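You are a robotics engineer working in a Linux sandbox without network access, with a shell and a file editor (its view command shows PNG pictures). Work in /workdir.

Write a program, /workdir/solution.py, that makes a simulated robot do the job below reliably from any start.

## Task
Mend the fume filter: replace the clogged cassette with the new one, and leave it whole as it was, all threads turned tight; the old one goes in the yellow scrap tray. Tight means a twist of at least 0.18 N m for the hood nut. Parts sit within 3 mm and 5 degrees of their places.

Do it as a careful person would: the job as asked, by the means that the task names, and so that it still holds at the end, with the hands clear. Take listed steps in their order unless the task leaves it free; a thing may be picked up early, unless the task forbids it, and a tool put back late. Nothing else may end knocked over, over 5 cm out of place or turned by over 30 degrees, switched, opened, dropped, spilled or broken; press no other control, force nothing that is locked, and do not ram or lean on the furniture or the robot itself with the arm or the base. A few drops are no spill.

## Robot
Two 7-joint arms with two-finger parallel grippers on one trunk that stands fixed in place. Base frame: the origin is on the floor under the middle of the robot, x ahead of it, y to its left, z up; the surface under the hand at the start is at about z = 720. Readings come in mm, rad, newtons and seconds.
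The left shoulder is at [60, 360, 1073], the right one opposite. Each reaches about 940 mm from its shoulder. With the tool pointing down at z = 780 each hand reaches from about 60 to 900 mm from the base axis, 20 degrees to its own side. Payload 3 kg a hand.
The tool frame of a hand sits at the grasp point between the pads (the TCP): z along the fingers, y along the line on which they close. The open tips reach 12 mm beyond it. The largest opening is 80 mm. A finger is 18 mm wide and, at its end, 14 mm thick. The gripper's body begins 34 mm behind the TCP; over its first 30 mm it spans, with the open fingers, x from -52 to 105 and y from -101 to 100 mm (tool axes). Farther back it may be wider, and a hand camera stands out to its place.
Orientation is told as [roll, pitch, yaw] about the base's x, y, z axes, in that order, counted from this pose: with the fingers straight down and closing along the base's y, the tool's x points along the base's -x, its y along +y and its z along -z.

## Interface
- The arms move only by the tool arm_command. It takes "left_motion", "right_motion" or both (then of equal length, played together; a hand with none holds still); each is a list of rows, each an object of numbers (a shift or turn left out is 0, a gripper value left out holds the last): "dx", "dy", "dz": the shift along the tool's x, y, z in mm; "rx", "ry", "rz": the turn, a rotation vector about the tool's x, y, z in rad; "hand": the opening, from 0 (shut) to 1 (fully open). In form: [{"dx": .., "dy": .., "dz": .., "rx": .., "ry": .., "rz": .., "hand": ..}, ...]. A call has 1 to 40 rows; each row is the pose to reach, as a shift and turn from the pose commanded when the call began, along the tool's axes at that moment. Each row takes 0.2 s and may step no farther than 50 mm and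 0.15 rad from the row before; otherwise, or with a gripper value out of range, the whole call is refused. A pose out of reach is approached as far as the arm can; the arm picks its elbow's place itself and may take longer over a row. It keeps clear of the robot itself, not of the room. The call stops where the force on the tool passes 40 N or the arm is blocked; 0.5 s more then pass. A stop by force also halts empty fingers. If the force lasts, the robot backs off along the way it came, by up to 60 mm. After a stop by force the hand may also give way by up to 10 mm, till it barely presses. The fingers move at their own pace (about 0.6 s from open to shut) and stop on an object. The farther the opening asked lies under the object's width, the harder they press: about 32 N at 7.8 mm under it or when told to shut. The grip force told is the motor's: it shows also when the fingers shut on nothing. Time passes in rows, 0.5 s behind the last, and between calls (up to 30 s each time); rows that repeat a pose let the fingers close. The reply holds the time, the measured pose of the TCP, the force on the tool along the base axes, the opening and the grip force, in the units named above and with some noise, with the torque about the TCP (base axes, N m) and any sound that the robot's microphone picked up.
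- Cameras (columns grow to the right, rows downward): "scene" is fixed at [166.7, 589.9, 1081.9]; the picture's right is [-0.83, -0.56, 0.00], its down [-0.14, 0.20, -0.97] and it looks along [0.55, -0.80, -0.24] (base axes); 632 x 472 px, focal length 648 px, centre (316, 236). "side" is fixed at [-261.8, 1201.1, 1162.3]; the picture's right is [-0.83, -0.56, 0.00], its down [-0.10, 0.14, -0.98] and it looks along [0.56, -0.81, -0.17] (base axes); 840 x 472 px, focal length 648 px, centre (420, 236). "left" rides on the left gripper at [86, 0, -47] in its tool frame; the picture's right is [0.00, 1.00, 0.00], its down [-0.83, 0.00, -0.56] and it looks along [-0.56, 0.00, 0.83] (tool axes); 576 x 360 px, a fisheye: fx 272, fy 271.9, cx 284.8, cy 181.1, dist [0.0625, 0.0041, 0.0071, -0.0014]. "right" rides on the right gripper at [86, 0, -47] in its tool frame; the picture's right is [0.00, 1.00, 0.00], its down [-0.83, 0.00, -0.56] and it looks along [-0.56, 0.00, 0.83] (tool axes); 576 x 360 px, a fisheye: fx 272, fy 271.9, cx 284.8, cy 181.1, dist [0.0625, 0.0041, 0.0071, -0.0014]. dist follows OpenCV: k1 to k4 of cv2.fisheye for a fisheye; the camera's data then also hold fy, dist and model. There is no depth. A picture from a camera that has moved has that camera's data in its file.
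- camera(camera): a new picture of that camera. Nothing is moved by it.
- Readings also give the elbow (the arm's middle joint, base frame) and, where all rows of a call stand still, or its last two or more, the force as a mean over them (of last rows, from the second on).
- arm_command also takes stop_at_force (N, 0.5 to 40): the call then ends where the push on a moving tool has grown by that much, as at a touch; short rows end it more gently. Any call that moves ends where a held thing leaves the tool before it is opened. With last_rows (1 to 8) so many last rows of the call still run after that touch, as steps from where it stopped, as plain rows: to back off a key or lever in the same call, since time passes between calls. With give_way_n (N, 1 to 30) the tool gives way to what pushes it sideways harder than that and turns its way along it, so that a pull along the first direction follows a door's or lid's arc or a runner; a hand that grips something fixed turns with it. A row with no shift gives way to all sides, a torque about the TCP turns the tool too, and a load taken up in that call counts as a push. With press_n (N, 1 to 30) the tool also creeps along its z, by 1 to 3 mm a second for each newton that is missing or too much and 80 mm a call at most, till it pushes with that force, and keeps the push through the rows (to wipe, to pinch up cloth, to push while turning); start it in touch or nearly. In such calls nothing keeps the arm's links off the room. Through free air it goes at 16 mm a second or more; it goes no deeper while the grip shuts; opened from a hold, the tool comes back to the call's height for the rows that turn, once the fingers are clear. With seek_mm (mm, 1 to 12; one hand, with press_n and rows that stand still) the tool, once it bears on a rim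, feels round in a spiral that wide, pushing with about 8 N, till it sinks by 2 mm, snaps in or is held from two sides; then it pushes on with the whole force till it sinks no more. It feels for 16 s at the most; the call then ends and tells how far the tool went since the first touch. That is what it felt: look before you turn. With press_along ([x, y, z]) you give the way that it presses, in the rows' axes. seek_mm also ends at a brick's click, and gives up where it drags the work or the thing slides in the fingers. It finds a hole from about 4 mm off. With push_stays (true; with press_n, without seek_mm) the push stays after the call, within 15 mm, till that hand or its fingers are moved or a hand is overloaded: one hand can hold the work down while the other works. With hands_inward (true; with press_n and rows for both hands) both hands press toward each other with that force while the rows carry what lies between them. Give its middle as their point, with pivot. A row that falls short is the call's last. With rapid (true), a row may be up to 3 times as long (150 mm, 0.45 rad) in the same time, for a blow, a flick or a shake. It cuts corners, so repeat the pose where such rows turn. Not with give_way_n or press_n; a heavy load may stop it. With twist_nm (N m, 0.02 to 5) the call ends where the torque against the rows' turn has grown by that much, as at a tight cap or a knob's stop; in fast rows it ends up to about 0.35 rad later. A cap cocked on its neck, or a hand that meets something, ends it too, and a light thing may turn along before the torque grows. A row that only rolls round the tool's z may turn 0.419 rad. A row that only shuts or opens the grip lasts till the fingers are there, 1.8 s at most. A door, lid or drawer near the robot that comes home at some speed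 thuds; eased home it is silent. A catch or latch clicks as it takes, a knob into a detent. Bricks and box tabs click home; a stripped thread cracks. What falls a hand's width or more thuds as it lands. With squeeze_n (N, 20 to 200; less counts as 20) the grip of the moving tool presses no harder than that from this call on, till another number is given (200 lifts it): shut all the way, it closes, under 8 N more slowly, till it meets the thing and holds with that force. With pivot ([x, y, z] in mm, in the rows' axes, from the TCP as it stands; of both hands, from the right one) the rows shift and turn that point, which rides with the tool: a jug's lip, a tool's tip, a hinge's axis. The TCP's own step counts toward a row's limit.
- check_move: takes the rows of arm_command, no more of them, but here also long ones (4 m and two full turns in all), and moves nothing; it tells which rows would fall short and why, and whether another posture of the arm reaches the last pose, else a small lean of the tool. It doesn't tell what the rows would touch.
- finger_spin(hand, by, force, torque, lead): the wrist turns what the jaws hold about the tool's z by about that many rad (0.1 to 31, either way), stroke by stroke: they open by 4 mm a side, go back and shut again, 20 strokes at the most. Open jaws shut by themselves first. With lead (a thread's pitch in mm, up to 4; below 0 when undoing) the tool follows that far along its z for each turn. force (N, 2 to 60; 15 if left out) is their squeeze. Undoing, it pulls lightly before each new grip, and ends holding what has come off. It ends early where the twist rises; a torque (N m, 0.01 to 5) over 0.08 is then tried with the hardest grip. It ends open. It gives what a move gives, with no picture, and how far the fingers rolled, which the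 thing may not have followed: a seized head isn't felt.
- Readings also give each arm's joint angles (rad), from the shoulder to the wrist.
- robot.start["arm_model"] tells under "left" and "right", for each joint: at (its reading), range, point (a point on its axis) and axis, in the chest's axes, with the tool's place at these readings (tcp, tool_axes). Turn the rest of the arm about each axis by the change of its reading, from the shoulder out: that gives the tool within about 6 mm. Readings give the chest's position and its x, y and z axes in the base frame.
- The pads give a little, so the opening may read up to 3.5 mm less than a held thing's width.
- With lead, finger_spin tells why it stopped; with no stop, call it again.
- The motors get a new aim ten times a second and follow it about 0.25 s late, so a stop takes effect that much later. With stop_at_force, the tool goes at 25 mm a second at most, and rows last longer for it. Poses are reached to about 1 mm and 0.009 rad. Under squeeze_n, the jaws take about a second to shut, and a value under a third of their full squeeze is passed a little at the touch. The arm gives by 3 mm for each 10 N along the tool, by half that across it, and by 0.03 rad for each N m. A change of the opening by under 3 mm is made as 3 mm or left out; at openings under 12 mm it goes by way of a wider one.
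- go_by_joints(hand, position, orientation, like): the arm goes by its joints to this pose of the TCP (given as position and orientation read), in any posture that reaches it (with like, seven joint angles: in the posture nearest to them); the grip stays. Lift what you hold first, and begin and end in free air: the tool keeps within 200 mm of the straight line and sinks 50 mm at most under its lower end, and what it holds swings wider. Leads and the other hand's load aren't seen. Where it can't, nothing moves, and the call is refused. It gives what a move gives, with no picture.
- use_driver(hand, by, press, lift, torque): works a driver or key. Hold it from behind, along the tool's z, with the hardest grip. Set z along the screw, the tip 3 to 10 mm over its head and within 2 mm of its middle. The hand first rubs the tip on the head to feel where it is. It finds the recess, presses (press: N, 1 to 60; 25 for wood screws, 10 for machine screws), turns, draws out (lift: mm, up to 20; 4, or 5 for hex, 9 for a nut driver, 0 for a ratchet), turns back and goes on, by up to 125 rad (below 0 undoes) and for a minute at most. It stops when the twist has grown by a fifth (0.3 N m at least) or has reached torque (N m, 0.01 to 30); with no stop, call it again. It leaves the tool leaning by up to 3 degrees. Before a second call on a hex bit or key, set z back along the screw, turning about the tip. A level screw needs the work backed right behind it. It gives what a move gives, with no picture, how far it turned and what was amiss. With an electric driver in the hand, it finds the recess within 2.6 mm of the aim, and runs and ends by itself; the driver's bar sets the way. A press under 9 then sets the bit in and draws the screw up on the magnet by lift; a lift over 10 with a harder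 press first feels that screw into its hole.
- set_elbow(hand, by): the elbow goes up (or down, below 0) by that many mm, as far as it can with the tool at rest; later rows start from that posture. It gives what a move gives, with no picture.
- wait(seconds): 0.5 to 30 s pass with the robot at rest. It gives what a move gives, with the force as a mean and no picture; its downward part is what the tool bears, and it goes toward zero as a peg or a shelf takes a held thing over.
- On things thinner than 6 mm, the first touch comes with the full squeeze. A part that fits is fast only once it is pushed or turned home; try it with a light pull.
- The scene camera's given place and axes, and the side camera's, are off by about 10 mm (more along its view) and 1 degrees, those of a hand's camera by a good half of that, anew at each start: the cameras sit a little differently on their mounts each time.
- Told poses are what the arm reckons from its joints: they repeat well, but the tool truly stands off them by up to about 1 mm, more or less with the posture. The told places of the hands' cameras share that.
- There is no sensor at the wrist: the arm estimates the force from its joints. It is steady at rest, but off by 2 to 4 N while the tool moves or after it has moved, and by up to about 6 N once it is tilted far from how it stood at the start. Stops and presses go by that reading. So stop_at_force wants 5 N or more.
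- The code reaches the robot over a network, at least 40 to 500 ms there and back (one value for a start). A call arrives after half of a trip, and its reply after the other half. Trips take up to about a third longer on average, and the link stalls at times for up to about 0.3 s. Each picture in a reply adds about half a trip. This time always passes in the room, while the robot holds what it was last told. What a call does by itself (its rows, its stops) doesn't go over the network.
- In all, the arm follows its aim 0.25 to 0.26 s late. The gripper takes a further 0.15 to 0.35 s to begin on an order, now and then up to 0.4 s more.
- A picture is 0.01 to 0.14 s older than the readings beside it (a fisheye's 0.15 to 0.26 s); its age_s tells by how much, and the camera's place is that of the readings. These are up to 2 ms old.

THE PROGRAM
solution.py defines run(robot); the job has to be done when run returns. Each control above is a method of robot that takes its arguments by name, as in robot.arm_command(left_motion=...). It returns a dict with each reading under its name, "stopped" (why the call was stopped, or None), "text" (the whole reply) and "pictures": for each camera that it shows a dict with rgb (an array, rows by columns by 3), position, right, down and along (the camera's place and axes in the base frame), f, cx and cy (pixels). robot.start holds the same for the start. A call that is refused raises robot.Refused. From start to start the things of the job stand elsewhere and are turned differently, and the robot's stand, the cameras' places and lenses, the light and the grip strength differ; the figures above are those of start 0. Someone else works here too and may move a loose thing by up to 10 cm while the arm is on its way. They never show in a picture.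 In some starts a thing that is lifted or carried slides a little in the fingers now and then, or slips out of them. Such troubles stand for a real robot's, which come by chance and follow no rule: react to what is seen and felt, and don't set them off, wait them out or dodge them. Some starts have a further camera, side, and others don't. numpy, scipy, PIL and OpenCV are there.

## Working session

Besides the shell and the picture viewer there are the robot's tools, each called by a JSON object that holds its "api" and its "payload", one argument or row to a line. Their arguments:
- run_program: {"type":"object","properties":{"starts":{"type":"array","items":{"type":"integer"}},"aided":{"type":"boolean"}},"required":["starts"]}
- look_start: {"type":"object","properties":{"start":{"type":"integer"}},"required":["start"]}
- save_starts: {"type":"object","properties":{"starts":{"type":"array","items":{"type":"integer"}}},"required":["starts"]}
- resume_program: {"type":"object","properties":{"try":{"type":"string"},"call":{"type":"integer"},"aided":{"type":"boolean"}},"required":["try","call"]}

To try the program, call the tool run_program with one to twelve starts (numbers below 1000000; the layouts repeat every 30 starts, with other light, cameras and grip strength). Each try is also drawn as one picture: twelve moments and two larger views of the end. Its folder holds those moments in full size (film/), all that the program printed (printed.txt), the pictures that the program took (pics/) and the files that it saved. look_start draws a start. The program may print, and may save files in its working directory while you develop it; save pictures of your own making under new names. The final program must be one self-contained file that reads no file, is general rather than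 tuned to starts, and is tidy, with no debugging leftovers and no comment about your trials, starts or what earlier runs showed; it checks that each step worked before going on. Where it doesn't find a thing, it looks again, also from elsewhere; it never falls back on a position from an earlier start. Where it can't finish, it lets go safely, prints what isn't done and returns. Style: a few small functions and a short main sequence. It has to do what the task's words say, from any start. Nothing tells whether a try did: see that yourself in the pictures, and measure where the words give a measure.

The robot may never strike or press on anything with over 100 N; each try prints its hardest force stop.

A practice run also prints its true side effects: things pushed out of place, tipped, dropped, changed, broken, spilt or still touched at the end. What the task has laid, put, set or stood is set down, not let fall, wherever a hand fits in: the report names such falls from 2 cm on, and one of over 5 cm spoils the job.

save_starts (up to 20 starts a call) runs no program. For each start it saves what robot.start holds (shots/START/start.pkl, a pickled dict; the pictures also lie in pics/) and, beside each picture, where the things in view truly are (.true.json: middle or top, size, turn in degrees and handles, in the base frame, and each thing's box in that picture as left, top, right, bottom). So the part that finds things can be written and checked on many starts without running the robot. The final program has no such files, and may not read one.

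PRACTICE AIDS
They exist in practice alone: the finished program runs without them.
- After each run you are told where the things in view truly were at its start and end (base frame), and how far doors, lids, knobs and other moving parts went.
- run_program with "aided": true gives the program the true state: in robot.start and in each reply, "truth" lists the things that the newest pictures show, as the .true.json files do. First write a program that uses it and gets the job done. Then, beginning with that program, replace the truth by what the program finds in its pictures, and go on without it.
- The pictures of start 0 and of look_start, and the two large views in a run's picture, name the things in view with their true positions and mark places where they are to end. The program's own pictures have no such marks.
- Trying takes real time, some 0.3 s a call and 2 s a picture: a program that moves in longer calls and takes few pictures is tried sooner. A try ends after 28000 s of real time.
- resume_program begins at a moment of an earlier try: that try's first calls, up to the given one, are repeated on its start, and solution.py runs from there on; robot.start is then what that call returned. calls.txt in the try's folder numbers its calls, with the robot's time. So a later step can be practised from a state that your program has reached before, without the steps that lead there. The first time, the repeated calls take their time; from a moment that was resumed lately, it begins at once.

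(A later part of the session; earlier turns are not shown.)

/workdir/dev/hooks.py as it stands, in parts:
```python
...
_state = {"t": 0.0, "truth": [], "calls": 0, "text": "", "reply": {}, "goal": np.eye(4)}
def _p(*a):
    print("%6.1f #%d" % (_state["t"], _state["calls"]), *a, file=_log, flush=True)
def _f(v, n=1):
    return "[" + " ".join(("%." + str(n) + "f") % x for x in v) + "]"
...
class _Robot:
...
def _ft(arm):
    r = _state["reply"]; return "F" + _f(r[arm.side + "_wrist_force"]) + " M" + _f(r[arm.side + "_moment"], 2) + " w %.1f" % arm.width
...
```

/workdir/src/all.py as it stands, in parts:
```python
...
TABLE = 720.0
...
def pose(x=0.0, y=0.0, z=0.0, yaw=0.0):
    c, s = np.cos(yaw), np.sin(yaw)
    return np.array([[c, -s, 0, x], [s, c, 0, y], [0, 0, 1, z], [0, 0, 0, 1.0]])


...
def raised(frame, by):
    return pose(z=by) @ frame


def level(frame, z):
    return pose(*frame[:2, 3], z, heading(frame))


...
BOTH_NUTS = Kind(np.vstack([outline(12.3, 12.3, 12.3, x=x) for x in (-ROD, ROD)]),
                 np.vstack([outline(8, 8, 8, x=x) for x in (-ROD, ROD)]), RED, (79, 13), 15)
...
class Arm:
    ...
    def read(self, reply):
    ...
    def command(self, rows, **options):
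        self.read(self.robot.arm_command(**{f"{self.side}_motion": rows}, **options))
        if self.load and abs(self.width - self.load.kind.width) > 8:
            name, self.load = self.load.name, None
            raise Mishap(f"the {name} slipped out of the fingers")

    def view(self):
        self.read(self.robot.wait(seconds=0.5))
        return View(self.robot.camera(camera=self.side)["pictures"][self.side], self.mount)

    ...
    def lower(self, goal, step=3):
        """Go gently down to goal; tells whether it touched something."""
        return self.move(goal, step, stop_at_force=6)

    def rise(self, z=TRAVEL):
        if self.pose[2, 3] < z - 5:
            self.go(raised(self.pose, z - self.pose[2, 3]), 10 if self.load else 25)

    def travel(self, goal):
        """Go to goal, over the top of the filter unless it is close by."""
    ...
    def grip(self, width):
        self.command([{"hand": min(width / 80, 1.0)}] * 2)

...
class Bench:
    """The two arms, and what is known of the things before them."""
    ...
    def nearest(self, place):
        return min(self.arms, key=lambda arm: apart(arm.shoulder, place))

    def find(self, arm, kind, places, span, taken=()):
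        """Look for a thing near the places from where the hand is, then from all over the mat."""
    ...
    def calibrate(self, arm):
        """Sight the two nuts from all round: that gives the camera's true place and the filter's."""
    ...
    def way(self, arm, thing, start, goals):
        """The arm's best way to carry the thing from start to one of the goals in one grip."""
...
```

```bash
cd /workdir; for s in 2 4 5 7 9 10; do echo == $s; grep -v "search\|mount\|END" runs/014_start$s/log.txt | sed -e "s/the twist at the wrist rose to the torque asked for/ROSE/; s/'force': //; s/'lead': 1.0, //; s/'torque': //; s/it turns too hard, or the strokes slip, at about/SLIP/" | grep -v "SP -2.3" | sed -e 's/), (/ | /g; s/, / /g' | cut -c1-520; done
```

```text
== 2
  41.7 #26   lower False off [0.2 0.2 0.4] F[-0.1 1.2 -1.8] M[-0.18 -0.05 -0.02] w 48.9 
  50.0 #27 SP -1.2 {30} yaw -90.0 -> -22.0 rolled -1.204 strokes 2 None [0.6 -0.3 0.7] 
  56.0 #30 grip force 33.9
  84.8 #56 CURVE [(-44 -26.0 -0.16 | -49 -31.0 -0.07 | -54 -35.0 0.0 | -58 -40.0 -0.01 | -63 -44.0 0.0 | -67 -49.0 -0.07 | -72 -53.0 -0.02 | -76 -58.0 -0.06 | -81 -62.0 0.06 | -85 -67.0 -0.16 | -90 -72.0 -0.15 | -95 -76.0 0.0 | -99 -80.0 0.01 | -104 -84.0 -0.01 | -108 -89.0 0.12 | -113 -93.0 0.0 | -118 -94.0 0.12 | -122 -94.0 0.06 | -127 -97.0 0.08 | -129 -98.0 -0.1 | -129 -98.0 -0.09 | -129 -98.0 -0.14 | -129 -98.0 -0.04 | -129 -98.0 0.02 | -129 -98.0 0.0 | -129 -98.0 0.02)]
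 130.6 #62 SP 31 {30 0.4} yaw 33.0 -> -119.0 rolled 2.426 strokes 3 ROSE [0.7 0.0 -0.8] 
 219.0 #68 SP 31 {15 0.4} yaw -120.0 -> -123.0 rolled 13.614 strokes 5 None [1.0 -0.1 0.6] 
 312.0 #74 SP 31 {30 0.5} yaw -120.0 -> -127.0 rolled 11.502 strokes 6 None [-0.3 -0.9 0.5] 
 406.8 #80 SP 31 {15 0.5} yaw -115.0 -> -121.0 rolled 16.755 strokes 6 None [0.9 -0.7 0.9] 
 447.6 #86 SP 31 {30 0.3} yaw -114.0 -> -119.0 rolled 0.192 strokes 2 ROSE [0.3 0.8 -0.1] 
 505.3 #92 SP 31 {30 0.4} yaw 2.0 -> -121.0 rolled 1.972 strokes 3 ROSE [0.7 -0.9 -0.5] 
 518.6 #95 SP 0.8 {15 0.4} yaw -121.0 -> -121.0 rolled 0.803 strokes 1 None [0.7 0.4 0.4] 
 537.8 #98 SP 0.8 {30 0.4} yaw -121.0 -> -122.0 rolled 0.803 strokes 2 None [0.8 0.2 0.0] 
 549.6 #101 SP 0.8 {30 0.6} yaw -122.0 -> -123.0 rolled 0.803 strokes 1 None [0.8 0.7 0.4] 
== 4
  38.5 #26   lower False off [-0.3 0.2 0.0] F[0.5 -1.4 1.5] M[0.39 0.06 0.13] w 49.0 
  53.5 #27 SP -1.2 {30} yaw -90.0 -> -21.0 rolled -1.204 strokes 2 None [0.7 0.5 0.9] 
  57.9 #30 grip force 43.0
  84.2 #56 CURVE [(35 -25.0 0.09 | 31 -30.0 0.1 | 26 -35.0 0.17 | 21 -39.0 0.13 | 17 -44.0 0.12 | 13 -48.0 0.15 | 8 -53.0 0.14 | 3 -57.0 0.13 | -1 -62.0 0.07 | -6 -66.0 0.29 | -11 -71.0 0.05 | -15 -75.0 -0.15 | -20 -80.0 0.15 | -24 -85.0 -0.01 | -29 -89.0 0.0 | -33 -93.0 0.21 | -37 -97.0 0.39 | -42 -102.0 0.29 | -46 -106.0 0.18 | -51 -110.0 0.42 | -56 -114.0 0.34 | -60 -118.0 0.38 | -65 -123.0 0.22 | -69 -127.0 0.28 | -74 -129.0 0.66 | -78 -129.0 0.53)]
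 202.3 #62 SP 31 {30 0.4} yaw -38.0 -> -170.0 rolled 16.685 strokes 7 None [1.1 1.2 4.6] 
 312.7 #69 SP 31 {15 0.4} yaw -162.0 -> 180.0 rolled 12.165 strokes 9 ROSE [-0.2 0.9 11.4] 
 416.2 #75 SP 31 {30 0.5} yaw -160.0 -> 159.0 rolled 13.631 strokes 8 the force on the tool passed its limit at 45 N (the readings are from after the stop); the commanded pose is now the measured one [1.1 0.5 12.4] 
 512.7 #82 SP 31 {15 0.5} yaw 173.0 -> -178.0 rolled 14.434 strokes 6 None [0.2 0.4 11.5] 
 563.4 #89 SP 31 {30 0.3} yaw -154.0 -> -166.0 rolled 0.803 strokes 2 ROSE [-1.4 0.5 2.1] 
 648.7 #95 SP 31 {30 0.4} yaw -154.0 -> 170.0 rolled 12.898 strokes 6 ROSE [-0.1 0.2 9.4] 
 665.2 #99 SP 0.8 {15 0.4} yaw 170.0 -> 170.0 rolled 0.803 strokes 1 None [0.3 0.2 2.1] 
 676.0 #102 SP 0.8 {30 0.4} yaw 170.0 -> 169.0 rolled 0.803 strokes 1 None [-0.1 0.2 1.3] 
 687.0 #105 SP 0.8 {30 0.6} yaw 169.0 -> 167.0 rolled 0.803 strokes 1 None [-0.2 0.1 1.1] 
== 5
  39.5 #26   lower False off [-0.2 -0.6 0.1] F[-1.4 2.3 0.1] M[-0.28 -0.10 0.13] w 49.0 
  47.4 #27 SP -1.2 {30} yaw -90.0 -> -21.0 rolled -1.204 strokes 2 None [-0.8 0.1 0.2] 
  52.9 #30 grip force 43.9
  80.0 #56 CURVE [(36 -25.0 0.08 | 31 -30.0 0.03 | 26 -35.0 0.02 | 22 -39.0 -0.13 | 17 -44.0 -0.04 | 13 -48.0 -0.15 | 8 -53.0 -0.12 | 3 -58.0 -0.01 | -1 -62.0 -0.1 | -6 -66.0 -0.1 | -10 -71.0 0.0 | -15 -75.0 0.06 | -19 -80.0 -0.15 | -24 -85.0 0.0 | -28 -89.0 0.0 | -33 -93.0 0.08 | -37 -97.0 0.3 | -42 -102.0 0.19 | -46 -106.0 0.28 | -51 -110.0 0.32 | -55 -114.0 0.36 | -60 -118.0 0.25 | -65 -122.0 0.34 | -69 -126.0 0.38 | -73 -129.0 0.41 | -78 -129.0 0.35)]
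 172.6 #62 SP 31 {30 0.4} yaw -125.0 -> -128.0 rolled 12.915 strokes 7 ROSE [-1.8 -0.2 0.8] 
 266.9 #69 SP 31 {15 0.4} yaw -129.0 -> -142.0 rolled 17.279 strokes 6 None [-2.7 1.5 1.6] 
 353.4 #76 SP 31 {30 0.5} yaw -132.0 -> -171.0 rolled 6.091 strokes 7 ROSE [-0.8 0.0 3.1] 
 447.8 #83 SP 31 {15 0.5} yaw -160.0 -> 178.0 rolled 9.128 strokes 8 ROSE [-0.3 0.8 7.7] 
 491.9 #90 SP 31 {30 0.3} yaw -175.0 -> -176.0 rolled 0.035 strokes 2 ROSE [-0.1 0.7 3.2] 
 583.6 #96 SP 31 {30 0.4} yaw -157.0 -> 157.0 rolled 14.382 strokes 6 the force on the tool passed its limit at 40 N (the readings are from after the stop); the commanded pose is now the measured one [-0.9 0.5 12.3] 
 596.7 #99 SP 0.8 {15 0.4} yaw 157.0 -> 155.0 rolled 0.803 strokes 1 None [0.1 0.0 2.8] 
 615.5 #102 SP 0.8 {30 0.4} yaw 155.0 -> 152.0 rolled 0.803 strokes 2 None [0.9 -0.3 5.4] 
 626.1 #105 SP 0.8 {30 0.6} yaw 152.0 -> 151.0 rolled 0.803 strokes 1 None [-0.7 0.9 1.8] 
== 7
  38.1 #26   lower False off [0.4 -0.2 0.6] F[0.9 -0.5 0.8] M[0.05 0.19 0.08] w 49.0 
  46.1 #27 SP -1.2 {30} yaw -90.0 -> -21.0 rolled -1.204 strokes 2 None [-1.1 0.6 0.9] 
  51.6 #30 grip force 40.1
  77.4 #56 CURVE [(35 -25.0 -0.22 | 31 -30.0 -0.1 | 26 -34.0 -0.23 | 22 -39.0 -0.11 | 17 -44.0 -0.2 | 12 -48.0 -0.19 | 8 -53.0 -0.12 | 3 -57.0 -0.13 | -1 -62.0 -0.03 | -6 -66.0 -0.12 | -11 -71.0 -0.27 | -15 -76.0 -0.14 | -20 -80.0 -0.2 | -24 -85.0 0.04 | -29 -89.0 -0.13 | -33 -93.0 -0.17 | -38 -98.0 0.14 | -42 -102.0 0.16 | -47 -107.0 0.16 | -51 -111.0 0.19 | -56 -116.0 0.18 | -60 -120.0 0.24 | -65 -124.0 0.06 | -70 -129.0 0.04 | -74 -132.0 0.32 | -78 -135.0 0.33)]
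 175.3 #62 SP 31 {30 0.4} yaw -123.0 -> 158.0 rolled 10.193 strokes 8 None [0.5 -0.4 11.0] 
 271.7 #68 SP 31 {15 0.4} yaw 179.0 -> -143.0 rolled 14.434 strokes 6 None [-0.8 -0.2 10.1] 
 376.7 #75 SP 31 {30 0.5} yaw 6.0 -> -147.0 rolled 10.996 strokes 8 None [-2.5 1.9 7.5] 
 472.5 #82 SP 31 {15 0.5} yaw -130.0 -> -130.0 rolled 17.453 strokes 6 None [-0.6 -0.6 7.2] 
 518.9 #89 SP 31 {30 0.3} yaw -125.0 -> -123.0 rolled 0.035 strokes 2 ROSE [-0.6 -0.4 0.0] 
 582.4 #95 SP 31 {30 0.4} yaw 11.0 -> -120.0 rolled 1.937 strokes 4 ROSE [-0.4 -0.6 0.3] 
 594.3 #98 SP 0.8 {15 0.4} yaw -106.0 -> -120.0 rolled 0.803 strokes 1 None [-0.3 -0.5 0.2] 
 605.4 #101 SP 0.8 {30 0.4} yaw -116.0 -> -132.0 rolled 0.803 strokes 1 None [0.5 -0.3 1.1] 
 615.2 #104 SP 0.8 {30 0.6} yaw -131.0 -> -140.0 rolled 0.803 strokes 1 None [-0.5 0.2 0.9] 
== 9
  39.1 #26   lower False off [0.1 0.5 0.2] F[1.0 1.3 0.2] M[0.06 0.07 0.15] w 48.9 
  54.6 #27 SP -1.2 {30} yaw -90.0 -> -21.0 rolled -1.204 strokes 3 None [0.6 -0.6 -0.1] 
  60.3 #30 grip force 38.0
  86.2 #56 CURVE [(35 -26.0 -0.04 | 31 -30.0 -0.1 | 27 -34.0 -0.02 | 22 -39.0 -0.01 | 17 -43.0 -0.03 | 13 -48.0 0.01 | 8 -53.0 0.05 | 4 -57.0 0.04 | -1 -62.0 0.06 | -6 -66.0 0.03 | -10 -71.0 0.07 | -15 -75.0 0.15 | -19 -80.0 0.17 | -24 -84.0 0.16 | -28 -89.0 0.12 | -33 -93.0 0.17 | -37 -97.0 0.04 | -42 -102.0 0.41 | -46 -106.0 0.38 | -51 -110.0 0.24 | -56 -114.0 0.33 | -60 -118.0 0.36 | -65 -122.0 0.38 | -69 -125.0 0.37 | -74 -126.0 0.31 | -78 -127.0 0.17)]
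 128.0 #62 SP 31 {30 0.4} yaw -119.0 -> -119.0 rolled 0.192 strokes 2 ROSE [1.3 -0.5 0.5] 
 199.6 #68 SP 31 {15 0.4} yaw 2.0 -> -134.0 rolled 7.802 strokes 4 ROSE [0.7 -0.6 1.3] 
 295.6 #75 SP 31 {30 0.5} yaw -124.0 -> -128.0 rolled 15.184 strokes 7 None [-0.3 -0.5 1.3] 
 389.9 #82 SP 31 {15 0.5} yaw -128.0 -> -130.0 rolled 13.439 strokes 7 ROSE [0.9 -0.8 1.6] 
 435.6 #89 SP 31 {30 0.3} yaw -125.0 -> -125.0 rolled 0.035 strokes 2 ROSE [0.6 -0.8 0.5] 
 517.7 #95 SP 31 {30 0.4} yaw -128.0 -> -131.0 rolled 13.439 strokes 6 ROSE [0.0 -0.6 2.2] 
 535.5 #99 SP 0.8 {15 0.4} yaw -131.0 -> -131.0 rolled 0.803 strokes 1 None [1.2 -0.8 0.0] 
 552.9 #102 SP 0.8 {30 0.4} yaw -131.0 -> -131.0 rolled 0.349 strokes 2 ROSE [0.3 -0.9 -0.6] 
 562.8 #105 SP 0.8 {30 0.6} yaw -131.0 -> -132.0 rolled 0.803 strokes 1 None [1.1 -0.7 0.6] 
== 10
  39.1 #26   lower False off [-0.2 -0.5 -0.9] F[-0.1 -0.8 1.5] M[0.00 -0.02 0.16] w 49.0 
  47.0 #27 SP -1.2 {30} yaw -90.0 -> -21.0 rolled -1.204 strokes 2 None [0.8 -0.3 -0.6] 
  52.9 #30 grip force 45.1
  78.5 #56 CURVE [(36 -26.0 0.0 | 31 -30.0 0.05 | 27 -35.0 -0.01 | 22 -39.0 -0.15 | 17 -44.0 0.11 | 13 -48.0 0.08 | 8 -53.0 0.07 | 4 -57.0 0.02 | -1 -62.0 0.0 | -6 -67.0 0.07 | -10 -71.0 0.04 | -15 -76.0 -0.19 | -19 -80.0 0.02 | -24 -85.0 0.1 | -28 -89.0 0.08 | -33 -93.0 0.19 | -37 -98.0 -0.13 | -42 -102.0 0.27 | -46 -106.0 0.14 | -51 -111.0 0.18 | -55 -115.0 0.21 | -60 -119.0 0.3 | -64 -123.0 0.32 | -69 -127.0 0.28 | -74 -130.0 0.34 | -78 -134.0 0.44)]
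 173.6 #62 SP 31 {30 0.4} yaw -125.0 -> -127.0 rolled 11.135 strokes 8 None [1.8 -0.5 2.3] 
 234.4 #68 SP 31 {15 0.4} yaw -129.0 -> -130.0 rolled 6.615 strokes 4 ROSE [0.2 0.4 0.7] 
 309.0 #75 SP 31 {30 0.5} yaw -124.0 -> -129.0 rolled 7.103 strokes 5 ROSE [-0.3 0.2 0.5] 
 381.8 #82 SP 31 {15 0.5} yaw -132.0 -> -133.0 rolled 6.667 strokes 5 ROSE [-0.8 0.4 1.7] 
 481.3 #89 SP 31 {30 0.3} yaw -134.0 -> -136.0 rolled 12.287 strokes 8 ROSE [0.7 1.2 1.9] 
 574.0 #95 SP 31 {30 0.4} yaw -124.0 -> -130.0 rolled 11.24 strokes 7 ROSE [0.8 -0.7 1.6] 
 587.8 #98 SP 0.8 {15 0.4} yaw -130.0 -> -130.0 rolled 0.803 strokes 1 None [-1.2 1.1 -0.2] 
 598.5 #101 SP 0.8 {30 0.4} yaw -130.0 -> -130.0 rolled 0.803 strokes 1 None [-0.2 0.7 0.3] 
 609.0 #104 SP 0.8 {30 0.6} yaw -130.0 -> -130.0 rolled 0.803 strokes 1 None [-1.4 1.1 0.4] 
```

View /workdir/runs/014_start7/film.png

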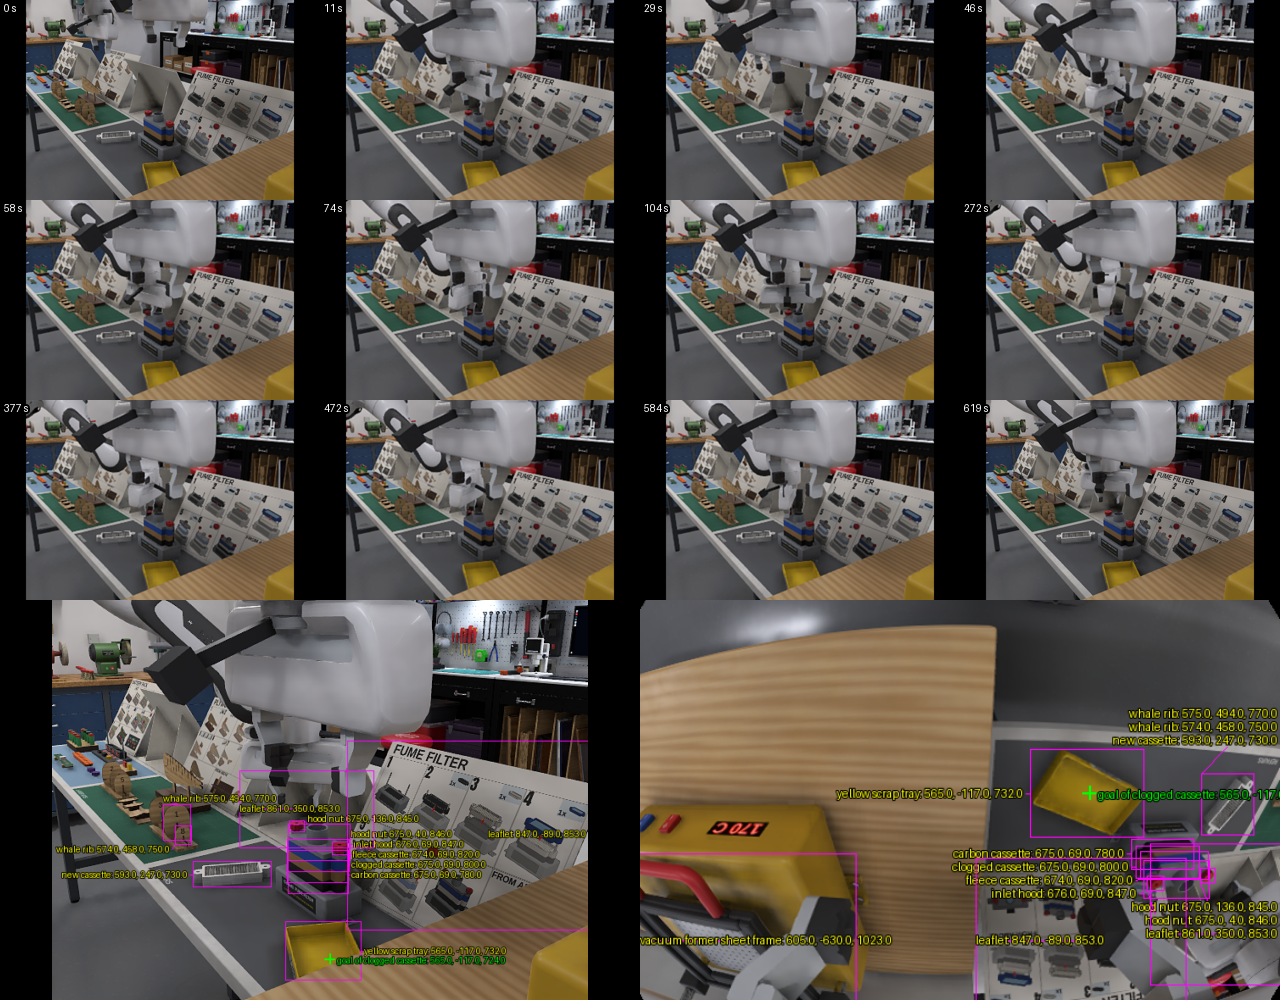

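```bash
cd /workdir && grep "SP -2.3" runs/014_start{4,7,10}/log.txt | sed -e "s/.*start//; s/'force': //" | cut -c1-150; sed -n 58,66p runs/014_start7/calls.txt | cut -c1-300; ls runs/014_start7/film
```

```text
4/log.txt: 129.8 #59 SP -2.3 {30} yaw -129.0 -> -38.0 rolled -2.304 strokes 5 None [0.4 -0.0 0.2] 
4/log.txt: 230.0 #66 SP -2.3 {30} yaw -170.0 -> -162.0 rolled -0.157 strokes 3 it turns too hard, or the strokes slip, at about 0.57 N m [0.1 -0.2 2.4
4/log.txt: 338.3 #72 SP -2.3 {30} yaw 180.0 -> -160.0 rolled -0.262 strokes 3 it turns too hard, or the strokes slip, at about 0.52 N m [0.2 -0.3 4.6]
4/log.txt: 445.4 #79 SP -2.3 {30} yaw 161.0 -> 173.0 rolled -0.262 strokes 3 it turns too hard, or the strokes slip, at about 0.57 N m [1.0 0.4 5.6] 
4/log.txt: 544.6 #86 SP -2.3 {30} yaw -178.0 -> -154.0 rolled -0.401 strokes 3 it turns too hard, or the strokes slip, at about 0.48 N m [0.2 -0.3 3.7
4/log.txt: 587.7 #92 SP -2.3 {30} yaw -166.0 -> -154.0 rolled -0.297 strokes 3 it turns too hard, or the strokes slip, at about 0.59 N m [0.1 -0.4 1.5
7/log.txt: 103.7 #59 SP -2.3 {30} yaw -135.0 -> -123.0 rolled -0.314 strokes 3 it turns too hard, or the strokes slip, at about 0.43 N m [0.3 1.2 0.3]
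7/log.txt: 200.3 #65 SP -2.3 {30} yaw 158.0 -> 179.0 rolled -0.541 strokes 3 it turns too hard, or the strokes slip, at about 0.49 N m [-0.3 0.4 2.0] 
7/log.txt: 313.4 #72 SP -2.3 {30} yaw -141.0 -> 6.0 rolled -2.304 strokes 4 None [-0.5 -0.2 0.3] 
7/log.txt: 407.4 #79 SP -2.3 {30} yaw -140.0 -> -130.0 rolled -0.14 strokes 3 it turns too hard, or the strokes slip, at about 0.57 N m [-0.3 0.3 -0.8
7/log.txt: 503.1 #86 SP -2.3 {30} yaw -130.0 -> -125.0 rolled -0.209 strokes 3 it turns too hard, or the strokes slip, at about 0.50 N m [-0.4 0.2 0.0
7/log.txt: 554.1 #92 SP -2.3 {30} yaw -123.0 -> 11.0 rolled -2.304 strokes 5 None [-0.4 -0.6 0.3] 
10/log.txt: 104.5 #59 SP -2.3 {30} yaw -134.0 -> -125.0 rolled -0.314 strokes 3 it turns too hard, or the strokes slip, at about 0.46 N m [-0.1 0.1 0.
10/log.txt: 199.0 #65 SP -2.3 {30} yaw -127.0 -> -129.0 rolled -0.157 strokes 3 it turns too hard, or the strokes slip, at about 0.46 N m [-0.5 -0.5 -
10/log.txt: 263.2 #72 SP -2.3 {30} yaw -130.0 -> -124.0 rolled -0.262 strokes 3 it turns too hard, or the strokes slip, at about 0.54 N m [0.8 1.3 -0.
10/log.txt: 336.7 #79 SP -2.3 {30} yaw -129.0 -> -132.0 rolled -0.052 strokes 3 it turns too hard, or the strokes slip, at about 0.59 N m [0.3 0.7 0.2
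10/log.txt: 410.7 #86 SP -2.3 {30} yaw -133.0 -> -134.0 rolled -0.035 strokes 3 it turns too hard, or the strokes slip, at about 0.75 N m [0.2 0.7 0.0
10/log.txt: 504.3 #92 SP -2.3 {30} yaw -136.0 -> -124.0 rolled -0.157 strokes 3 it turns too hard, or the strokes slip, at about 0.48 N m [0.1 0.7 0.2
58 83.4 s arm_command
59 103.7 s finger_spin
60 105.1 s arm_command
61 106.3 s arm_command
62 175.3 s finger_spin
63 176.7 s arm_command
64 179.1 s arm_command
65 200.3 s finger_spin
66 201.5 s arm_command
00_0s.png
01_11s.png
02_29s.png
03_46s.png
04_58s.png
05_74s.png
06_104s.png
07_272s.png
08_377s.png
09_472s.png
10_584s.png
11_619s.png
```

```bash
cd /workdir && grep -n -i "spin\|rolled\|TRUTH" runs/008_start1/printed.txt | cut -c1-200 | tail -14; grep -n "finger_spin" runs/008_start1/solution.py runs/009_start1/solution.py; head -12 runs/009_start1/printed.txt | cut -c1-160
cat > dev/exp_twist.py <<'EOF'

def run(robot):
    robot=_Robot(robot); bench=Bench(robot)
    nuts = bench.find(bench.arms[1], BOTH_NUTS, [raised(bench.filter, 133)], 450)
    bench.filter=level(nuts,TABLE)
    arm=bench.nearest(bench.filter); bench.calibrate(arm); bench.filter=arm.filter
    rnd=np.random.default_rng(int(abs(arm.mount[0])*1000))
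    for t in bench.things[:5]: t.pose=arm.filter@t.seat
    bench.things=bench.things[:5]
    def yaws():
        c=[t for t in _state["truth"] if t.get("name")=="hood nut"]; return [int(t["yaw"]) for t in sorted(c,key=lambda t:-t["centre"][1])]
    def sp(by,**k):
        r=arm.read(robot.finger_spin(hand=arm.side,by=by,**k))
        _p("SP %.1f"%by,k.get("torque"),yaws(),"rolled",r["fingers rolled"],"strokes",r["strokes"],arm.stopped,_f((arm.pose-hand)[:3,3]), "CRACK" if "crack" in r["text"] else "")
    hands=[]
    for nut in bench.nuts:
        hand=nut.pose@bench.way(arm,nut,nut.pose,nut.pose[None]).grip; hands.append(hand)
        arm.travel(raised(hand,50)); arm.grip(49); arm.view(); arm.lower(hand,5)
        sp(-rnd.uniform(2.6,5.2),force=30,lead=-1.0); arm.rise()
    for hand in hands:
        arm.travel(raised(hand,50)); arm.grip(49); arm.view(); arm.lower(hand,5)
        sp(31,force=30,lead=1.0,torque=0.3)
        w=arm.wrist; arm.grip(0); g=_state["reply"][arm.side+"_grasp_force"]
        arm.command([{"rz":0.07*i} for i in range(1,7)],twist_nm=0.25); _p("NIP",yaws(),"wrist",w,arm.wrist,"grip",g,arm.stopped,_ft(arm))
        arm.grip(39)
        sp(0.6,force=30,torque=0.25)
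        arm.rise(); _p("UP",yaws())
    robot.wait(seconds=10); arm.view(); _p("LATER",yaws())
EOF
cat src/all.py dev/hooks.py dev/exp_twist.py > solution.py
```

```text
1:{'stopped': None, 'time_s': 813.9, 'fingers rolled': 21.118, 'strokes': 7}
2:spin left t 813.9 [675.2, 86.6, 856.3] [0.016, -0.006, 2.082] F [-2.4, -0.8, 1.3] M [0.11, -0.13, -0.23] w 39.0 0.1 stop None
3:   TRUTH hood nut [([675.0, 86.0, 848.0], -150.0, 0, [840.0, 855.0]), ([525.0, 149.0, 727.0], -90.0, 0, [720.0, 735.0])]
4:{'stopped': None, 'time_s': 878.8, 'fingers rolled': 15.708, 'strokes': 6}
5:spin left t 878.8 [675.2, 86.2, 854.1] [0.012, -0.005, 2.077] F [-2.1, 0.7, 0.8] M [-0.2, -0.18, -0.08] w 39.0 0.2 stop None
6:   TRUTH hood nut [([675.0, 86.0, 845.0], 29.0, 0, [838.0, 853.0]), ([525.0, 149.0, 727.0], -90.0, 0, [720.0, 735.0])]
7:{'stopped': 'the twist at the wrist rose to the torque asked for', 'time_s': 903.1, 'fingers rolled': 0.541, 'strokes': 2}
8:spin left t 903.1 [675.2, 85.9, 853.6] [-0.002, 0.004, -0.836] F [-0.9, 1.3, 0.4] M [-0.19, 0.04, -0.14] w 39.0 0.1 stop the twist at the wrist rose to the torque asked for
9:   TRUTH hood nut [([675.0, 86.0, 845.0], -18.0, 0, [838.0, 853.0]), ([525.0, 149.0, 727.0], -90.0, 0, [720.0, 735.0])]
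31:fingers rolled: 0.541
44:   TRUTH hood nut [([675.0, 86.0, 845.0], -20.0, 0, [838.0, 853.0]), ([525.0, 149.0, 727.0], -90.0, 0, [720.0, 735.0])]
57:   TRUTH hood nut [([675.0, 86.0, 845.0], -20.0, 0, [838.0, 853.0]), ([675.0, -46.0, 851.0], 0.0, 0, [844.0, 859.0])]
60:   TRUTH hood nut [([675.0, 86.0, 845.0], -20.0, 0, [838.0, 853.0]), ([675.0, -46.0, 851.0], -141.0, 0, [843.0, 858.0])]
runs/008_start1/solution.py:48:        r=L.upd(robot.finger_spin(hand='left',by=31,force=25,lead=1.0,torque=0.25)); extra(r); L.brief('spin'); L.pic(); tr(L,'hood nut')
free- yaw -0.743 Mz -0.163 39.0 0.0 []
free+ yaw -0.838 Mz -0.207 39.0 0.0 []
grip left t 916.1 [675.1, 85.9, 853.5] [-0.002, 0.002, -0.838] F [-4.0, 0.7, 3.2] M [-0.09, -0.07, -0.3] w 25.0 31.0 stop None
gripped yaw -0.838 Mz -0.2 25.0 30.8 []
twist yaw -0.867 Mz -0.22 25.0 30.9 []
twist yaw -0.894 Mz -0.173 25.0 31.1 []
   TRUTH hood nut [([675.0, 86.0, 845.0], -20.0, 0, [838.0, 853.0])]
twist yaw -0.929 Mz -0.15 25.0 30.8 []
twist yaw -0.958 Mz -0.03 25.0 30.8 []
   TRUTH hood nut [([675.0, 86.0, 845.0], -22.0, 0, [838.0, 853.0])]
twist yaw -0.984 Mz -0.037 25.0 30.9 []
twist yaw -1.012 Mz -0.03 25.2 31.0 []
```

{"api": "run_program", "payload": {
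  "starts": [2,4,5,7,10,13,21,26],
  "aided": true
}}

```text
start 2: the program ran to its end; ended at 235 s after 60 calls; force stops 0; side effects: none; picture: runs/015_start2/film.png
truly, at the start (base frame, mm): carbon cassette middle [725.0, -30.0, 780.0], turned -90.0 degrees; new cassette middle [621.0, 149.0, 730.0], turned -98.0 degrees; fleece cassette middle [725.0, -30.0, 820.0], turned -90.0 degrees; inlet hood middle [725.0, -30.0, 847.0], turned -90.0 degrees; hood nut middle [725.0, 36.0, 845.0], turned -90.0 degrees; hood nut middle [725.0, -96.0, 845.0], turned -90.0 degrees; clogged cassette middle [725.0, -30.0, 800.0], turned -90.0 degrees; yellow scrap tray top [607.0, -252.0, 724.0], turned -95.0 degrees; yellow scrap tray middle [607.0, -252.0, 732.0], turned -95.0 degrees; whale rib middle [625.0, 394.0, 770.0], turned -90.0 degrees; whale rib middle [624.0, 358.0, 750.0], turned -90.0 degrees; whale rib middle [625.0, 430.0, 757.0], turned -90.0 degrees; leaflet middle [911.0, 250.0, 853.0], turned 90.0 degrees; rib comb middle [625.0, 430.0, 729.0], turned -90.0 degrees; whale rib middle [625.0, 466.0, 743.0], turned -90.0 degrees; whale rib middle [625.0, 502.0, 766.0], turned -90.0 degrees
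truly, at the end (base frame, mm): carbon cassette middle [725.0, -30.0, 780.0], turned -90.0 degrees; new cassette middle [621.0, 149.0, 730.0], turned -98.0 degrees; fleece cassette middle [725.0, -30.0, 820.0], turned -90.0 degrees; inlet hood middle [725.0, -30.0, 847.0], turned -90.0 degrees; hood nut middle [725.0, 36.0, 845.0], turned -127.0 degrees; hood nut middle [725.0, -96.0, 845.0], turned -106.0 degrees; clogged cassette middle [725.0, -30.0, 800.0], turned -90.0 degrees; yellow scrap tray top [607.0, -252.0, 724.0], turned -95.0 degrees; leaflet middle [909.0, -195.0, 853.0], turned -90.0 degrees; yellow scrap tray middle [607.0, -252.0, 732.0], turned -95.0 degrees; digit tube middle [1049.0, -120.0, 759.0], turned 100.0 degrees; digit tube middle [1049.0, -70.0, 759.0], turned 105.0 degrees; dot lamp middle [1049.0, -20.0, 748.0], turned 90.0 degrees; tube holder middle [1075.0, -95.0, 727.0], turned 90.0 degrees; digit tube middle [1101.0, -120.0, 759.0], turned 70.0 degrees; digit tube middle [1101.0, -70.0, 759.0], turned 50.0 degrees

start 4: the program ran to its end; ended at 236 s after 60 calls; force stops 0; side effects: none; picture: runs/015_start4/film.png
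truly, at the start (base frame, mm): carbon cassette middle [675.0, 20.0, 780.0], turned -90.0 degrees; new cassette middle [604.0, 214.0, 730.0], turned 143.0 degrees; fleece cassette middle [675.0, 20.0, 820.0], turned -90.0 degrees; inlet hood middle [675.0, 20.0, 847.0], turned -90.0 degrees; hood nut middle [675.0, 86.0, 845.0], turned -90.0 degrees; hood nut middle [675.0, -46.0, 845.0], turned -90.0 degrees; clogged cassette middle [675.0, 20.0, 800.0], turned -90.0 degrees; yellow scrap tray top [600.0, -201.0, 724.0], turned -123.0 degrees; vacuum former sheet frame middle [605.0, -680.0, 1023.0], slid to 190.0 (shut 0.0, open 190.0); yellow scrap tray middle [600.0, -201.0, 732.0], turned -123.0 degrees; whale rib middle [574.0, 408.0, 750.0], turned -90.0 degrees; whale rib middle [575.0, 444.0, 770.0], turned -90.0 degrees; leaflet middle [859.0, -145.0, 853.0], turned -90.0 degrees
truly, at the end (base frame, mm): carbon cassette middle [675.0, 20.0, 780.0], turned -90.0 degrees; new cassette middle [604.0, 214.0, 730.0], turned 143.0 degrees; fleece cassette middle [675.0, 20.0, 820.0], turned -90.0 degrees; inlet hood middle [675.0, 20.0, 847.0], turned -90.0 degrees; hood nut middle [675.0, 86.0, 845.0], turned -121.0 degrees; hood nut middle [675.0, -46.0, 845.0], turned -117.0 degrees; clogged cassette middle [675.0, 20.0, 800.0], turned -90.0 degrees; yellow scrap tray top [600.0, -201.0, 724.0], turned -123.0 degrees; leaflet middle [859.0, -145.0, 853.0], turned -90.0 degrees; yellow scrap tray middle [600.0, -201.0, 732.0], turned -123.0 degrees; digit tube middle [999.0, -20.0, 759.0], turned 105.0 degrees; dot lamp middle [999.0, 30.0, 748.0], turned 90.0 degrees; tube holder middle [1025.0, -45.0, 727.0], turned 90.0 degrees; digit tube middle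 [1051.0, -70.0, 759.0], turned 70.0 degrees; digit tube middle [1051.0, -20.0, 759.0], turned 50.0 degrees; vacuum former sheet frame middle [605.0, -680.0, 1023.0], slid to 190.0 (shut 0.0, open 190.0)
truly, parts that move: vacuum former sheet frame slides from 0 (shut) to 190 (open) mm: 190 at the start, 190 to 190 on the way, 190 at the end

start 5: the program ran to its end; ended at 238 s after 60 calls; force stops 0; side effects: none; picture: runs/015_start5/film.png
truly, at the start (base frame, mm): carbon cassette middle [725.0, 120.0, 780.0], turned -90.0 degrees; new cassette middle [637.0, 270.0, 730.0], turned -131.0 degrees; fleece cassette middle [725.0, 120.0, 820.0], turned -90.0 degrees; inlet hood middle [725.0, 120.0, 847.0], turned -90.0 degrees; hood nut middle [725.0, 186.0, 845.0], turned -90.0 degrees; hood nut middle [725.0, 54.0, 845.0], turned -90.0 degrees; clogged cassette middle [725.0, 120.0, 800.0], turned -90.0 degrees; yellow scrap tray top [632.0, -70.0, 724.0], turned -75.0 degrees; vacuum former sheet frame middle [655.0, -580.0, 1023.0], slid to 190.0 (shut 0.0, open 190.0); yellow scrap tray middle [632.0, -70.0, 732.0], turned -75.0 degrees; whale rib middle [625.0, 544.0, 770.0], turned -90.0 degrees; whale rib middle [624.0, 508.0, 750.0], turned -90.0 degrees
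truly, at the end (base frame, mm): carbon cassette middle [725.0, 120.0, 780.0], turned -90.0 degrees; new cassette middle [637.0, 270.0, 730.0], turned -131.0 degrees; fleece cassette middle [725.0, 120.0, 820.0], turned -90.0 degrees; inlet hood middle [725.0, 120.0, 847.0], turned -90.0 degrees; hood nut middle [725.0, 186.0, 845.0], turned -121.0 degrees; hood nut middle [725.0, 54.0, 845.0], turned -111.0 degrees; clogged cassette middle [725.0, 120.0, 800.0], turned -90.0 degrees; yellow scrap tray top [632.0, -70.0, 724.0], turned -75.0 degrees; leaflet middle [905.0, -42.0, 853.0], turned -92.0 degrees; yellow scrap tray middle [632.0, -70.0, 732.0], turned -75.0 degrees; digit tube middle [1049.0, 80.0, 759.0], turned 105.0 degrees; dot lamp middle [1049.0, 130.0, 748.0], turned 90.0 degrees; vacuum former sheet frame middle [655.0, -580.0, 1023.0], slid to 190.0 (shut 0.0, open 190.0); tube holder middle [1075.0, 55.0, 727.0], turned 90.0 degrees; digit tube middle [1101.0, 80.0, 759.0], turned 50.0 degrees; leaflet middle [911.0, 400.0, 853.0], turned 90.0 degrees
truly, parts that move: vacuum former sheet frame slides from 0 (shut) to 190 (open) mm: 190 at the start, 190 to 190 on the way, 190 at the end

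start 7: the program ran to its end; ended at 203 s after 60 calls; force stops 0; side effects: none; picture: runs/015_start7/film.png
truly, at the start (base frame, mm): carbon cassette middle [675.0, 70.0, 780.0], turned -90.0 degrees; new cassette middle [593.0, 247.0, 730.0], turned -23.0 degrees; fleece cassette middle [675.0, 70.0, 820.0], turned -90.0 degrees; inlet hood middle [675.0, 70.0, 847.0], turned -90.0 degrees; hood nut middle [675.0, 136.0, 845.0], turned -90.0 degrees; hood nut middle [675.0, 4.0, 845.0], turned -90.0 degrees; clogged cassette middle [675.0, 70.0, 800.0], turned -90.0 degrees; yellow scrap tray top [565.0, -117.0, 724.0], turned -114.0 degrees; whale rib middle [574.0, 458.0, 750.0], turned -90.0 degrees; whale rib middle [575.0, 494.0, 770.0], turned -90.0 degrees; yellow scrap tray middle [565.0, -117.0, 732.0], turned -114.0 degrees; vacuum former sheet frame middle [605.0, -630.0, 1023.0], slid to 190.0 (shut 0.0, open 190.0)
truly, at the end (base frame, mm): carbon cassette middle [675.0, 70.0, 780.0], turned -90.0 degrees; new cassette middle [593.0, 247.0, 730.0], turned -23.0 degrees; fleece cassette middle [675.0, 70.0, 820.0], turned -90.0 degrees; inlet hood middle [675.0, 70.0, 847.0], turned -90.0 degrees; hood nut middle [675.0, 136.0, 845.0], turned -120.0 degrees; hood nut middle [675.0, 4.0, 845.0], turned -116.0 degrees; clogged cassette middle [675.0, 70.0, 800.0], turned -90.0 degrees; yellow scrap tray top [565.0, -117.0, 724.0], turned -114.0 degrees; leaflet middle [847.0, -89.0, 853.0], turned -88.0 degrees; yellow scrap tray middle [565.0, -117.0, 732.0], turned -114.0 degrees; digit tube middle [999.0, 30.0, 759.0], turned 105.0 degrees; dot lamp middle [999.0, 80.0, 748.0], turned 90.0 degrees; vacuum former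 sheet frame middle [605.0, -630.0, 1023.0], slid to 190.0 (shut 0.0, open 190.0); tube holder middle [1025.0, 5.0, 727.0], turned 90.0 degrees; digit tube middle [1051.0, -20.0, 759.0], turned 70.0 degrees; digit tube middle [1051.0, 30.0, 759.0], turned 50.0 degrees
truly, parts that move: vacuum former sheet frame slides from 0 (shut) to 190 (open) mm: 190 at the start, 190 to 190 on the way, 190 at the end

start 10: the program ran to its end; ended at 215 s after 60 calls; force stops 0; side effects: none; picture: runs/015_start10/film.png
truly, at the start (base frame, mm): carbon cassette middle [675.0, 70.0, 780.0], turned -90.0 degrees; new cassette middle [609.0, 242.0, 730.0], turned 165.0 degrees; fleece cassette middle [675.0, 70.0, 820.0], turned -90.0 degrees; inlet hood middle [675.0, 70.0, 847.0], turned -90.0 degrees; hood nut middle [675.0, 136.0, 845.0], turned -90.0 degrees; hood nut middle [675.0, 4.0, 845.0], turned -90.0 degrees; clogged cassette middle [675.0, 70.0, 800.0], turned -90.0 degrees; yellow scrap tray top [537.0, -174.0, 724.0], turned -98.0 degrees; yellow scrap tray middle [537.0, -174.0, 732.0], turned -98.0 degrees; whale rib middle [575.0, 494.0, 770.0], turned -90.0 degrees; leaflet middle [859.0, -95.0, 853.0], turned -90.0 degrees; whale rib middle [574.0, 458.0, 750.0], turned -90.0 degrees; leaflet middle [861.0, 350.0, 853.0], turned 90.0 degrees; vacuum former sheet frame middle [605.0, -630.0, 1023.0], slid to 190.0 (shut 0.0, open 190.0); whale rib middle [575.0, 530.0, 757.0], turned -90.0 degrees; rib comb middle [575.0, 530.0, 729.0], turned -90.0 degrees
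truly, at the end (base frame, mm): carbon cassette middle [675.0, 70.0, 780.0], turned -90.0 degrees; new cassette middle [609.0, 242.0, 730.0], turned 165.0 degrees; fleece cassette middle [675.0, 70.0, 820.0], turned -90.0 degrees; inlet hood middle [675.0, 70.0, 847.0], turned -90.0 degrees; hood nut middle [675.0, 136.0, 845.0], turned -121.0 degrees; hood nut middle [675.0, 4.0, 845.0], turned -109.0 degrees; clogged cassette middle [675.0, 70.0, 800.0], turned -90.0 degrees; yellow scrap tray top [537.0, -174.0, 724.0], turned -98.0 degrees; leaflet middle [859.0, -95.0, 853.0], turned -90.0 degrees; yellow scrap tray middle [537.0, -174.0, 732.0], turned -98.0 degrees; digit tube middle [999.0, -20.0, 759.0], turned 100.0 degrees; digit tube middle [999.0, 30.0, 759.0], turned 105.0 degrees; vacuum former sheet frame middle [605.0, -630.0, 1023.0], slid to 190.0 (shut 0.0, open 190.0); tube holder middle [1025.0, 5.0, 727.0], turned 90.0 degrees; digit tube middle [1051.0, -70.0, 759.0], turned 90.0 degrees; leaflet middle [861.0, 350.0, 853.0], turned 90.0 degrees
truly, parts that move: vacuum former sheet frame slides from 0 (shut) to 190 (open) mm: 190 at the start, 190 to 190 on the way, 190 at the end

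start 13: the program ran to its end; ended at 252 s after 60 calls; force stops 0; side effects: none; picture: runs/015_start13/film.png
truly, at the start (base frame, mm): carbon cassette middle [725.0, -30.0, 780.0], turned -90.0 degrees; new cassette middle [621.0, 136.0, 730.0], turned 24.0 degrees; fleece cassette middle [725.0, -30.0, 820.0], turned -90.0 degrees; inlet hood middle [725.0, -30.0, 847.0], turned -90.0 degrees; hood nut middle [725.0, 36.0, 845.0], turned -90.0 degrees; hood nut middle [725.0, -96.0, 845.0], turned -90.0 degrees; clogged cassette middle [725.0, -30.0, 800.0], turned -90.0 degrees; yellow scrap tray top [602.0, -217.0, 724.0], turned -95.0 degrees; vacuum former sheet frame middle [655.0, -730.0, 1023.0], slid to 190.0 (shut 0.0, open 190.0); whale rib middle [625.0, 394.0, 770.0], turned -90.0 degrees; whale rib middle [624.0, 358.0, 750.0], turned -90.0 degrees; yellow scrap tray middle [602.0, -217.0, 732.0], turned -95.0 degrees; whale rib middle [625.0, 430.0, 757.0], turned -90.0 degrees
truly, at the end (base frame, mm): carbon cassette middle [725.0, -30.0, 780.0], turned -90.0 degrees; new cassette middle [621.0, 136.0, 730.0], turned 24.0 degrees; fleece cassette middle [725.0, -30.0, 820.0], turned -90.0 degrees; inlet hood middle [725.0, -30.0, 847.0], turned -90.0 degrees; hood nut middle [725.0, 36.0, 845.0], turned -121.0 degrees; hood nut middle [725.0, -96.0, 845.0], turned -119.0 degrees; clogged cassette middle [725.0, -30.0, 800.0], turned -90.0 degrees; yellow scrap tray top [602.0, -217.0, 724.0], turned -95.0 degrees; leaflet middle [909.0, -195.0, 853.0], turned -90.0 degrees; yellow scrap tray middle [602.0, -217.0, 732.0], turned -95.0 degrees; digit tube middle [1049.0, -120.0, 759.0], turned 100.0 degrees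; digit tube middle [1049.0, -70.0, 759.0], turned 105.0 degrees; dot lamp middle [1049.0, -20.0, 748.0], turned 90.0 degrees; tube holder middle [1075.0, -95.0, 727.0], turned 90.0 degrees; digit tube middle [1101.0, -120.0, 759.0], turned 70.0 degrees; digit tube middle [1101.0, -170.0, 759.0], turned 90.0 degrees
truly, parts that move: vacuum former sheet frame slides from 0 (shut) to 190 (open) mm: 190 at the start, 190 to 190 on the way, 190 at the end

start 21: the program ran to its end; ended at 247 s after 60 calls; force stops 0; side effects: none; picture: runs/015_start21/film.png
truly, at the start (base frame, mm): carbon cassette middle [825.0, 170.0, 780.0], turned -90.0 degrees; new cassette middle [811.0, 479.0, 730.0], turned -87.0 degrees; fleece cassette middle [825.0, 170.0, 820.0], turned -90.0 degrees; inlet hood middle [825.0, 170.0, 847.0], turned -90.0 degrees; hood nut middle [825.0, 236.0, 845.0], turned -90.0 degrees; hood nut middle [825.0, 104.0, 845.0], turned -90.0 degrees; clogged cassette middle [825.0, 170.0, 800.0], turned -90.0 degrees; yellow scrap tray top [723.0, -83.0, 724.0], turned -102.0 degrees; yellow scrap tray middle [723.0, -83.0, 732.0], turned -102.0 degrees; vacuum former sheet frame middle [755.0, -530.0, 1023.0], slid to 190.0 (shut 0.0, open 190.0); leaflet middle [1009.0, 5.0, 853.0], turned -90.0 degrees
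truly, at the end (base frame, mm): carbon cassette middle [825.0, 170.0, 780.0], turned -90.0 degrees; new cassette middle [811.0, 479.0, 730.0], turned -87.0 degrees; fleece cassette middle [825.0, 170.0, 820.0], turned -90.0 degrees; inlet hood middle [825.0, 170.0, 847.0], turned -90.0 degrees; hood nut middle [825.0, 236.0, 845.0], turned -125.0 degrees; hood nut middle [825.0, 104.0, 845.0], turned -114.0 degrees; clogged cassette middle [825.0, 170.0, 800.0], turned -90.0 degrees; yellow scrap tray top [723.0, -83.0, 724.0], turned -102.0 degrees; leaflet middle [1009.0, 5.0, 853.0], turned -90.0 degrees; yellow scrap tray middle [723.0, -83.0, 732.0], turned -102.0 degrees; digit tube middle [1149.0, 80.0, 759.0], turned 100.0 degrees; digit tube middle [1149.0, 130.0, 759.0], turned 105.0 degrees; dot lamp middle [1149.0, 180.0, 748.0], turned 90.0 degrees; tube holder middle [1175.0, 105.0, 727.0], turned 90.0 degrees; digit tube middle [1201.0, 80.0, 759.0], turned 70.0 degrees; digit tube middle [1201.0, 130.0, 759.0], turned 50.0 degrees
truly, parts that move: vacuum former sheet frame slides from 0 (shut) to 190 (open) mm: 190 at the start, 190 to 190 on the way, 190 at the end

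start 26: the program crashed; ended at 85 s after 35 calls; force stops 1, the hardest at 43 N; side effects: ff nut1 is still touched; picture: runs/015_start26/film.png
truly, at the start (base frame, mm): carbon cassette middle [825.0, 170.0, 780.0], turned -90.0 degrees; new cassette middle [710.0, 334.0, 730.0], turned -151.0 degrees; fleece cassette middle [825.0, 170.0, 820.0], turned -90.0 degrees; inlet hood middle [825.0, 170.0, 847.0], turned -90.0 degrees; hood nut middle [825.0, 236.0, 845.0], turned -90.0 degrees; hood nut middle [825.0, 104.0, 845.0], turned -90.0 degrees; clogged cassette middle [825.0, 170.0, 800.0], turned -90.0 degrees; yellow scrap tray top [740.0, -68.0, 724.0], turned -114.0 degrees; yellow scrap tray middle [740.0, -68.0, 732.0], turned -114.0 degrees; vacuum former sheet frame middle [755.0, -530.0, 1023.0], slid to 190.0 (shut 0.0, open 190.0); whale rib middle [724.0, 558.0, 750.0], turned -90.0 degrees; whale rib middle [725.0, 594.0, 770.0], turned -90.0 degrees
truly, at the end (base frame, mm): carbon cassette middle [825.0, 170.0, 780.0], turned -90.0 degrees; new cassette middle [710.0, 334.0, 730.0], turned -151.0 degrees; fleece cassette middle [825.0, 170.0, 820.0], turned -90.0 degrees; inlet hood middle [825.0, 170.0, 847.0], turned -90.0 degrees; hood nut middle [825.0, 236.0, 846.0], turned 93.0 degrees; hood nut middle [825.0, 104.0, 845.0], turned -90.0 degrees; clogged cassette middle [825.0, 170.0, 800.0], turned -90.0 degrees; yellow scrap tray top [740.0, -68.0, 724.0], turned -114.0 degrees; leaflet middle [1007.0, 6.0, 853.0], turned -88.0 degrees; yellow scrap tray middle [740.0, -68.0, 732.0], turned -114.0 degrees; digit tube middle [1149.0, 130.0, 759.0], turned 105.0 degrees; digit tube middle [1149.0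, 80.0, 759.0], turned 100.0 degrees; tube holder middle [1175.0, 105.0, 727.0], turned 90.0 degrees; digit tube middle [1201.0, 80.0, 759.0], turned 70.0 degrees; digit tube middle [1201.0, 30.0, 759.0], turned 90.0 degrees; leaflet middle [1011.0, 450.0, 853.0], turned 90.0 degrees
truly, parts that move: vacuum former sheet frame slides from 0 (shut) to 190 (open) mm: 190 at the start, 190 to 190 on the way, 190 at the end
Traceback (most recent call last):
  File "solution.py", line 862, in run
    sp(-rnd.uniform(2.6,5.2),force=30,lead=-1.0); arm.rise()
                                                  ~~~~~~~~^^
  File "solution.py", line 360, in rise
    self.go(raised(self.pose, z - self.pose[2, 3]), 10 if self.load else 25)
    ~~~~~~~^^^^^^^^^^^^^^^^^^^^^^^^^^^^^^^^^^^^^^^^^^^^^^^^^^^^^^^^^^^^^^^^^
  File "solution.py", line 812, in g
    r = f(*a, **k)
  File "solution.py", line 352, in go
    raise Mishap(f"the {self.side} hand did not get where it was sent")
<run_path>.Mishap: the left hand did not get where it was sent
```

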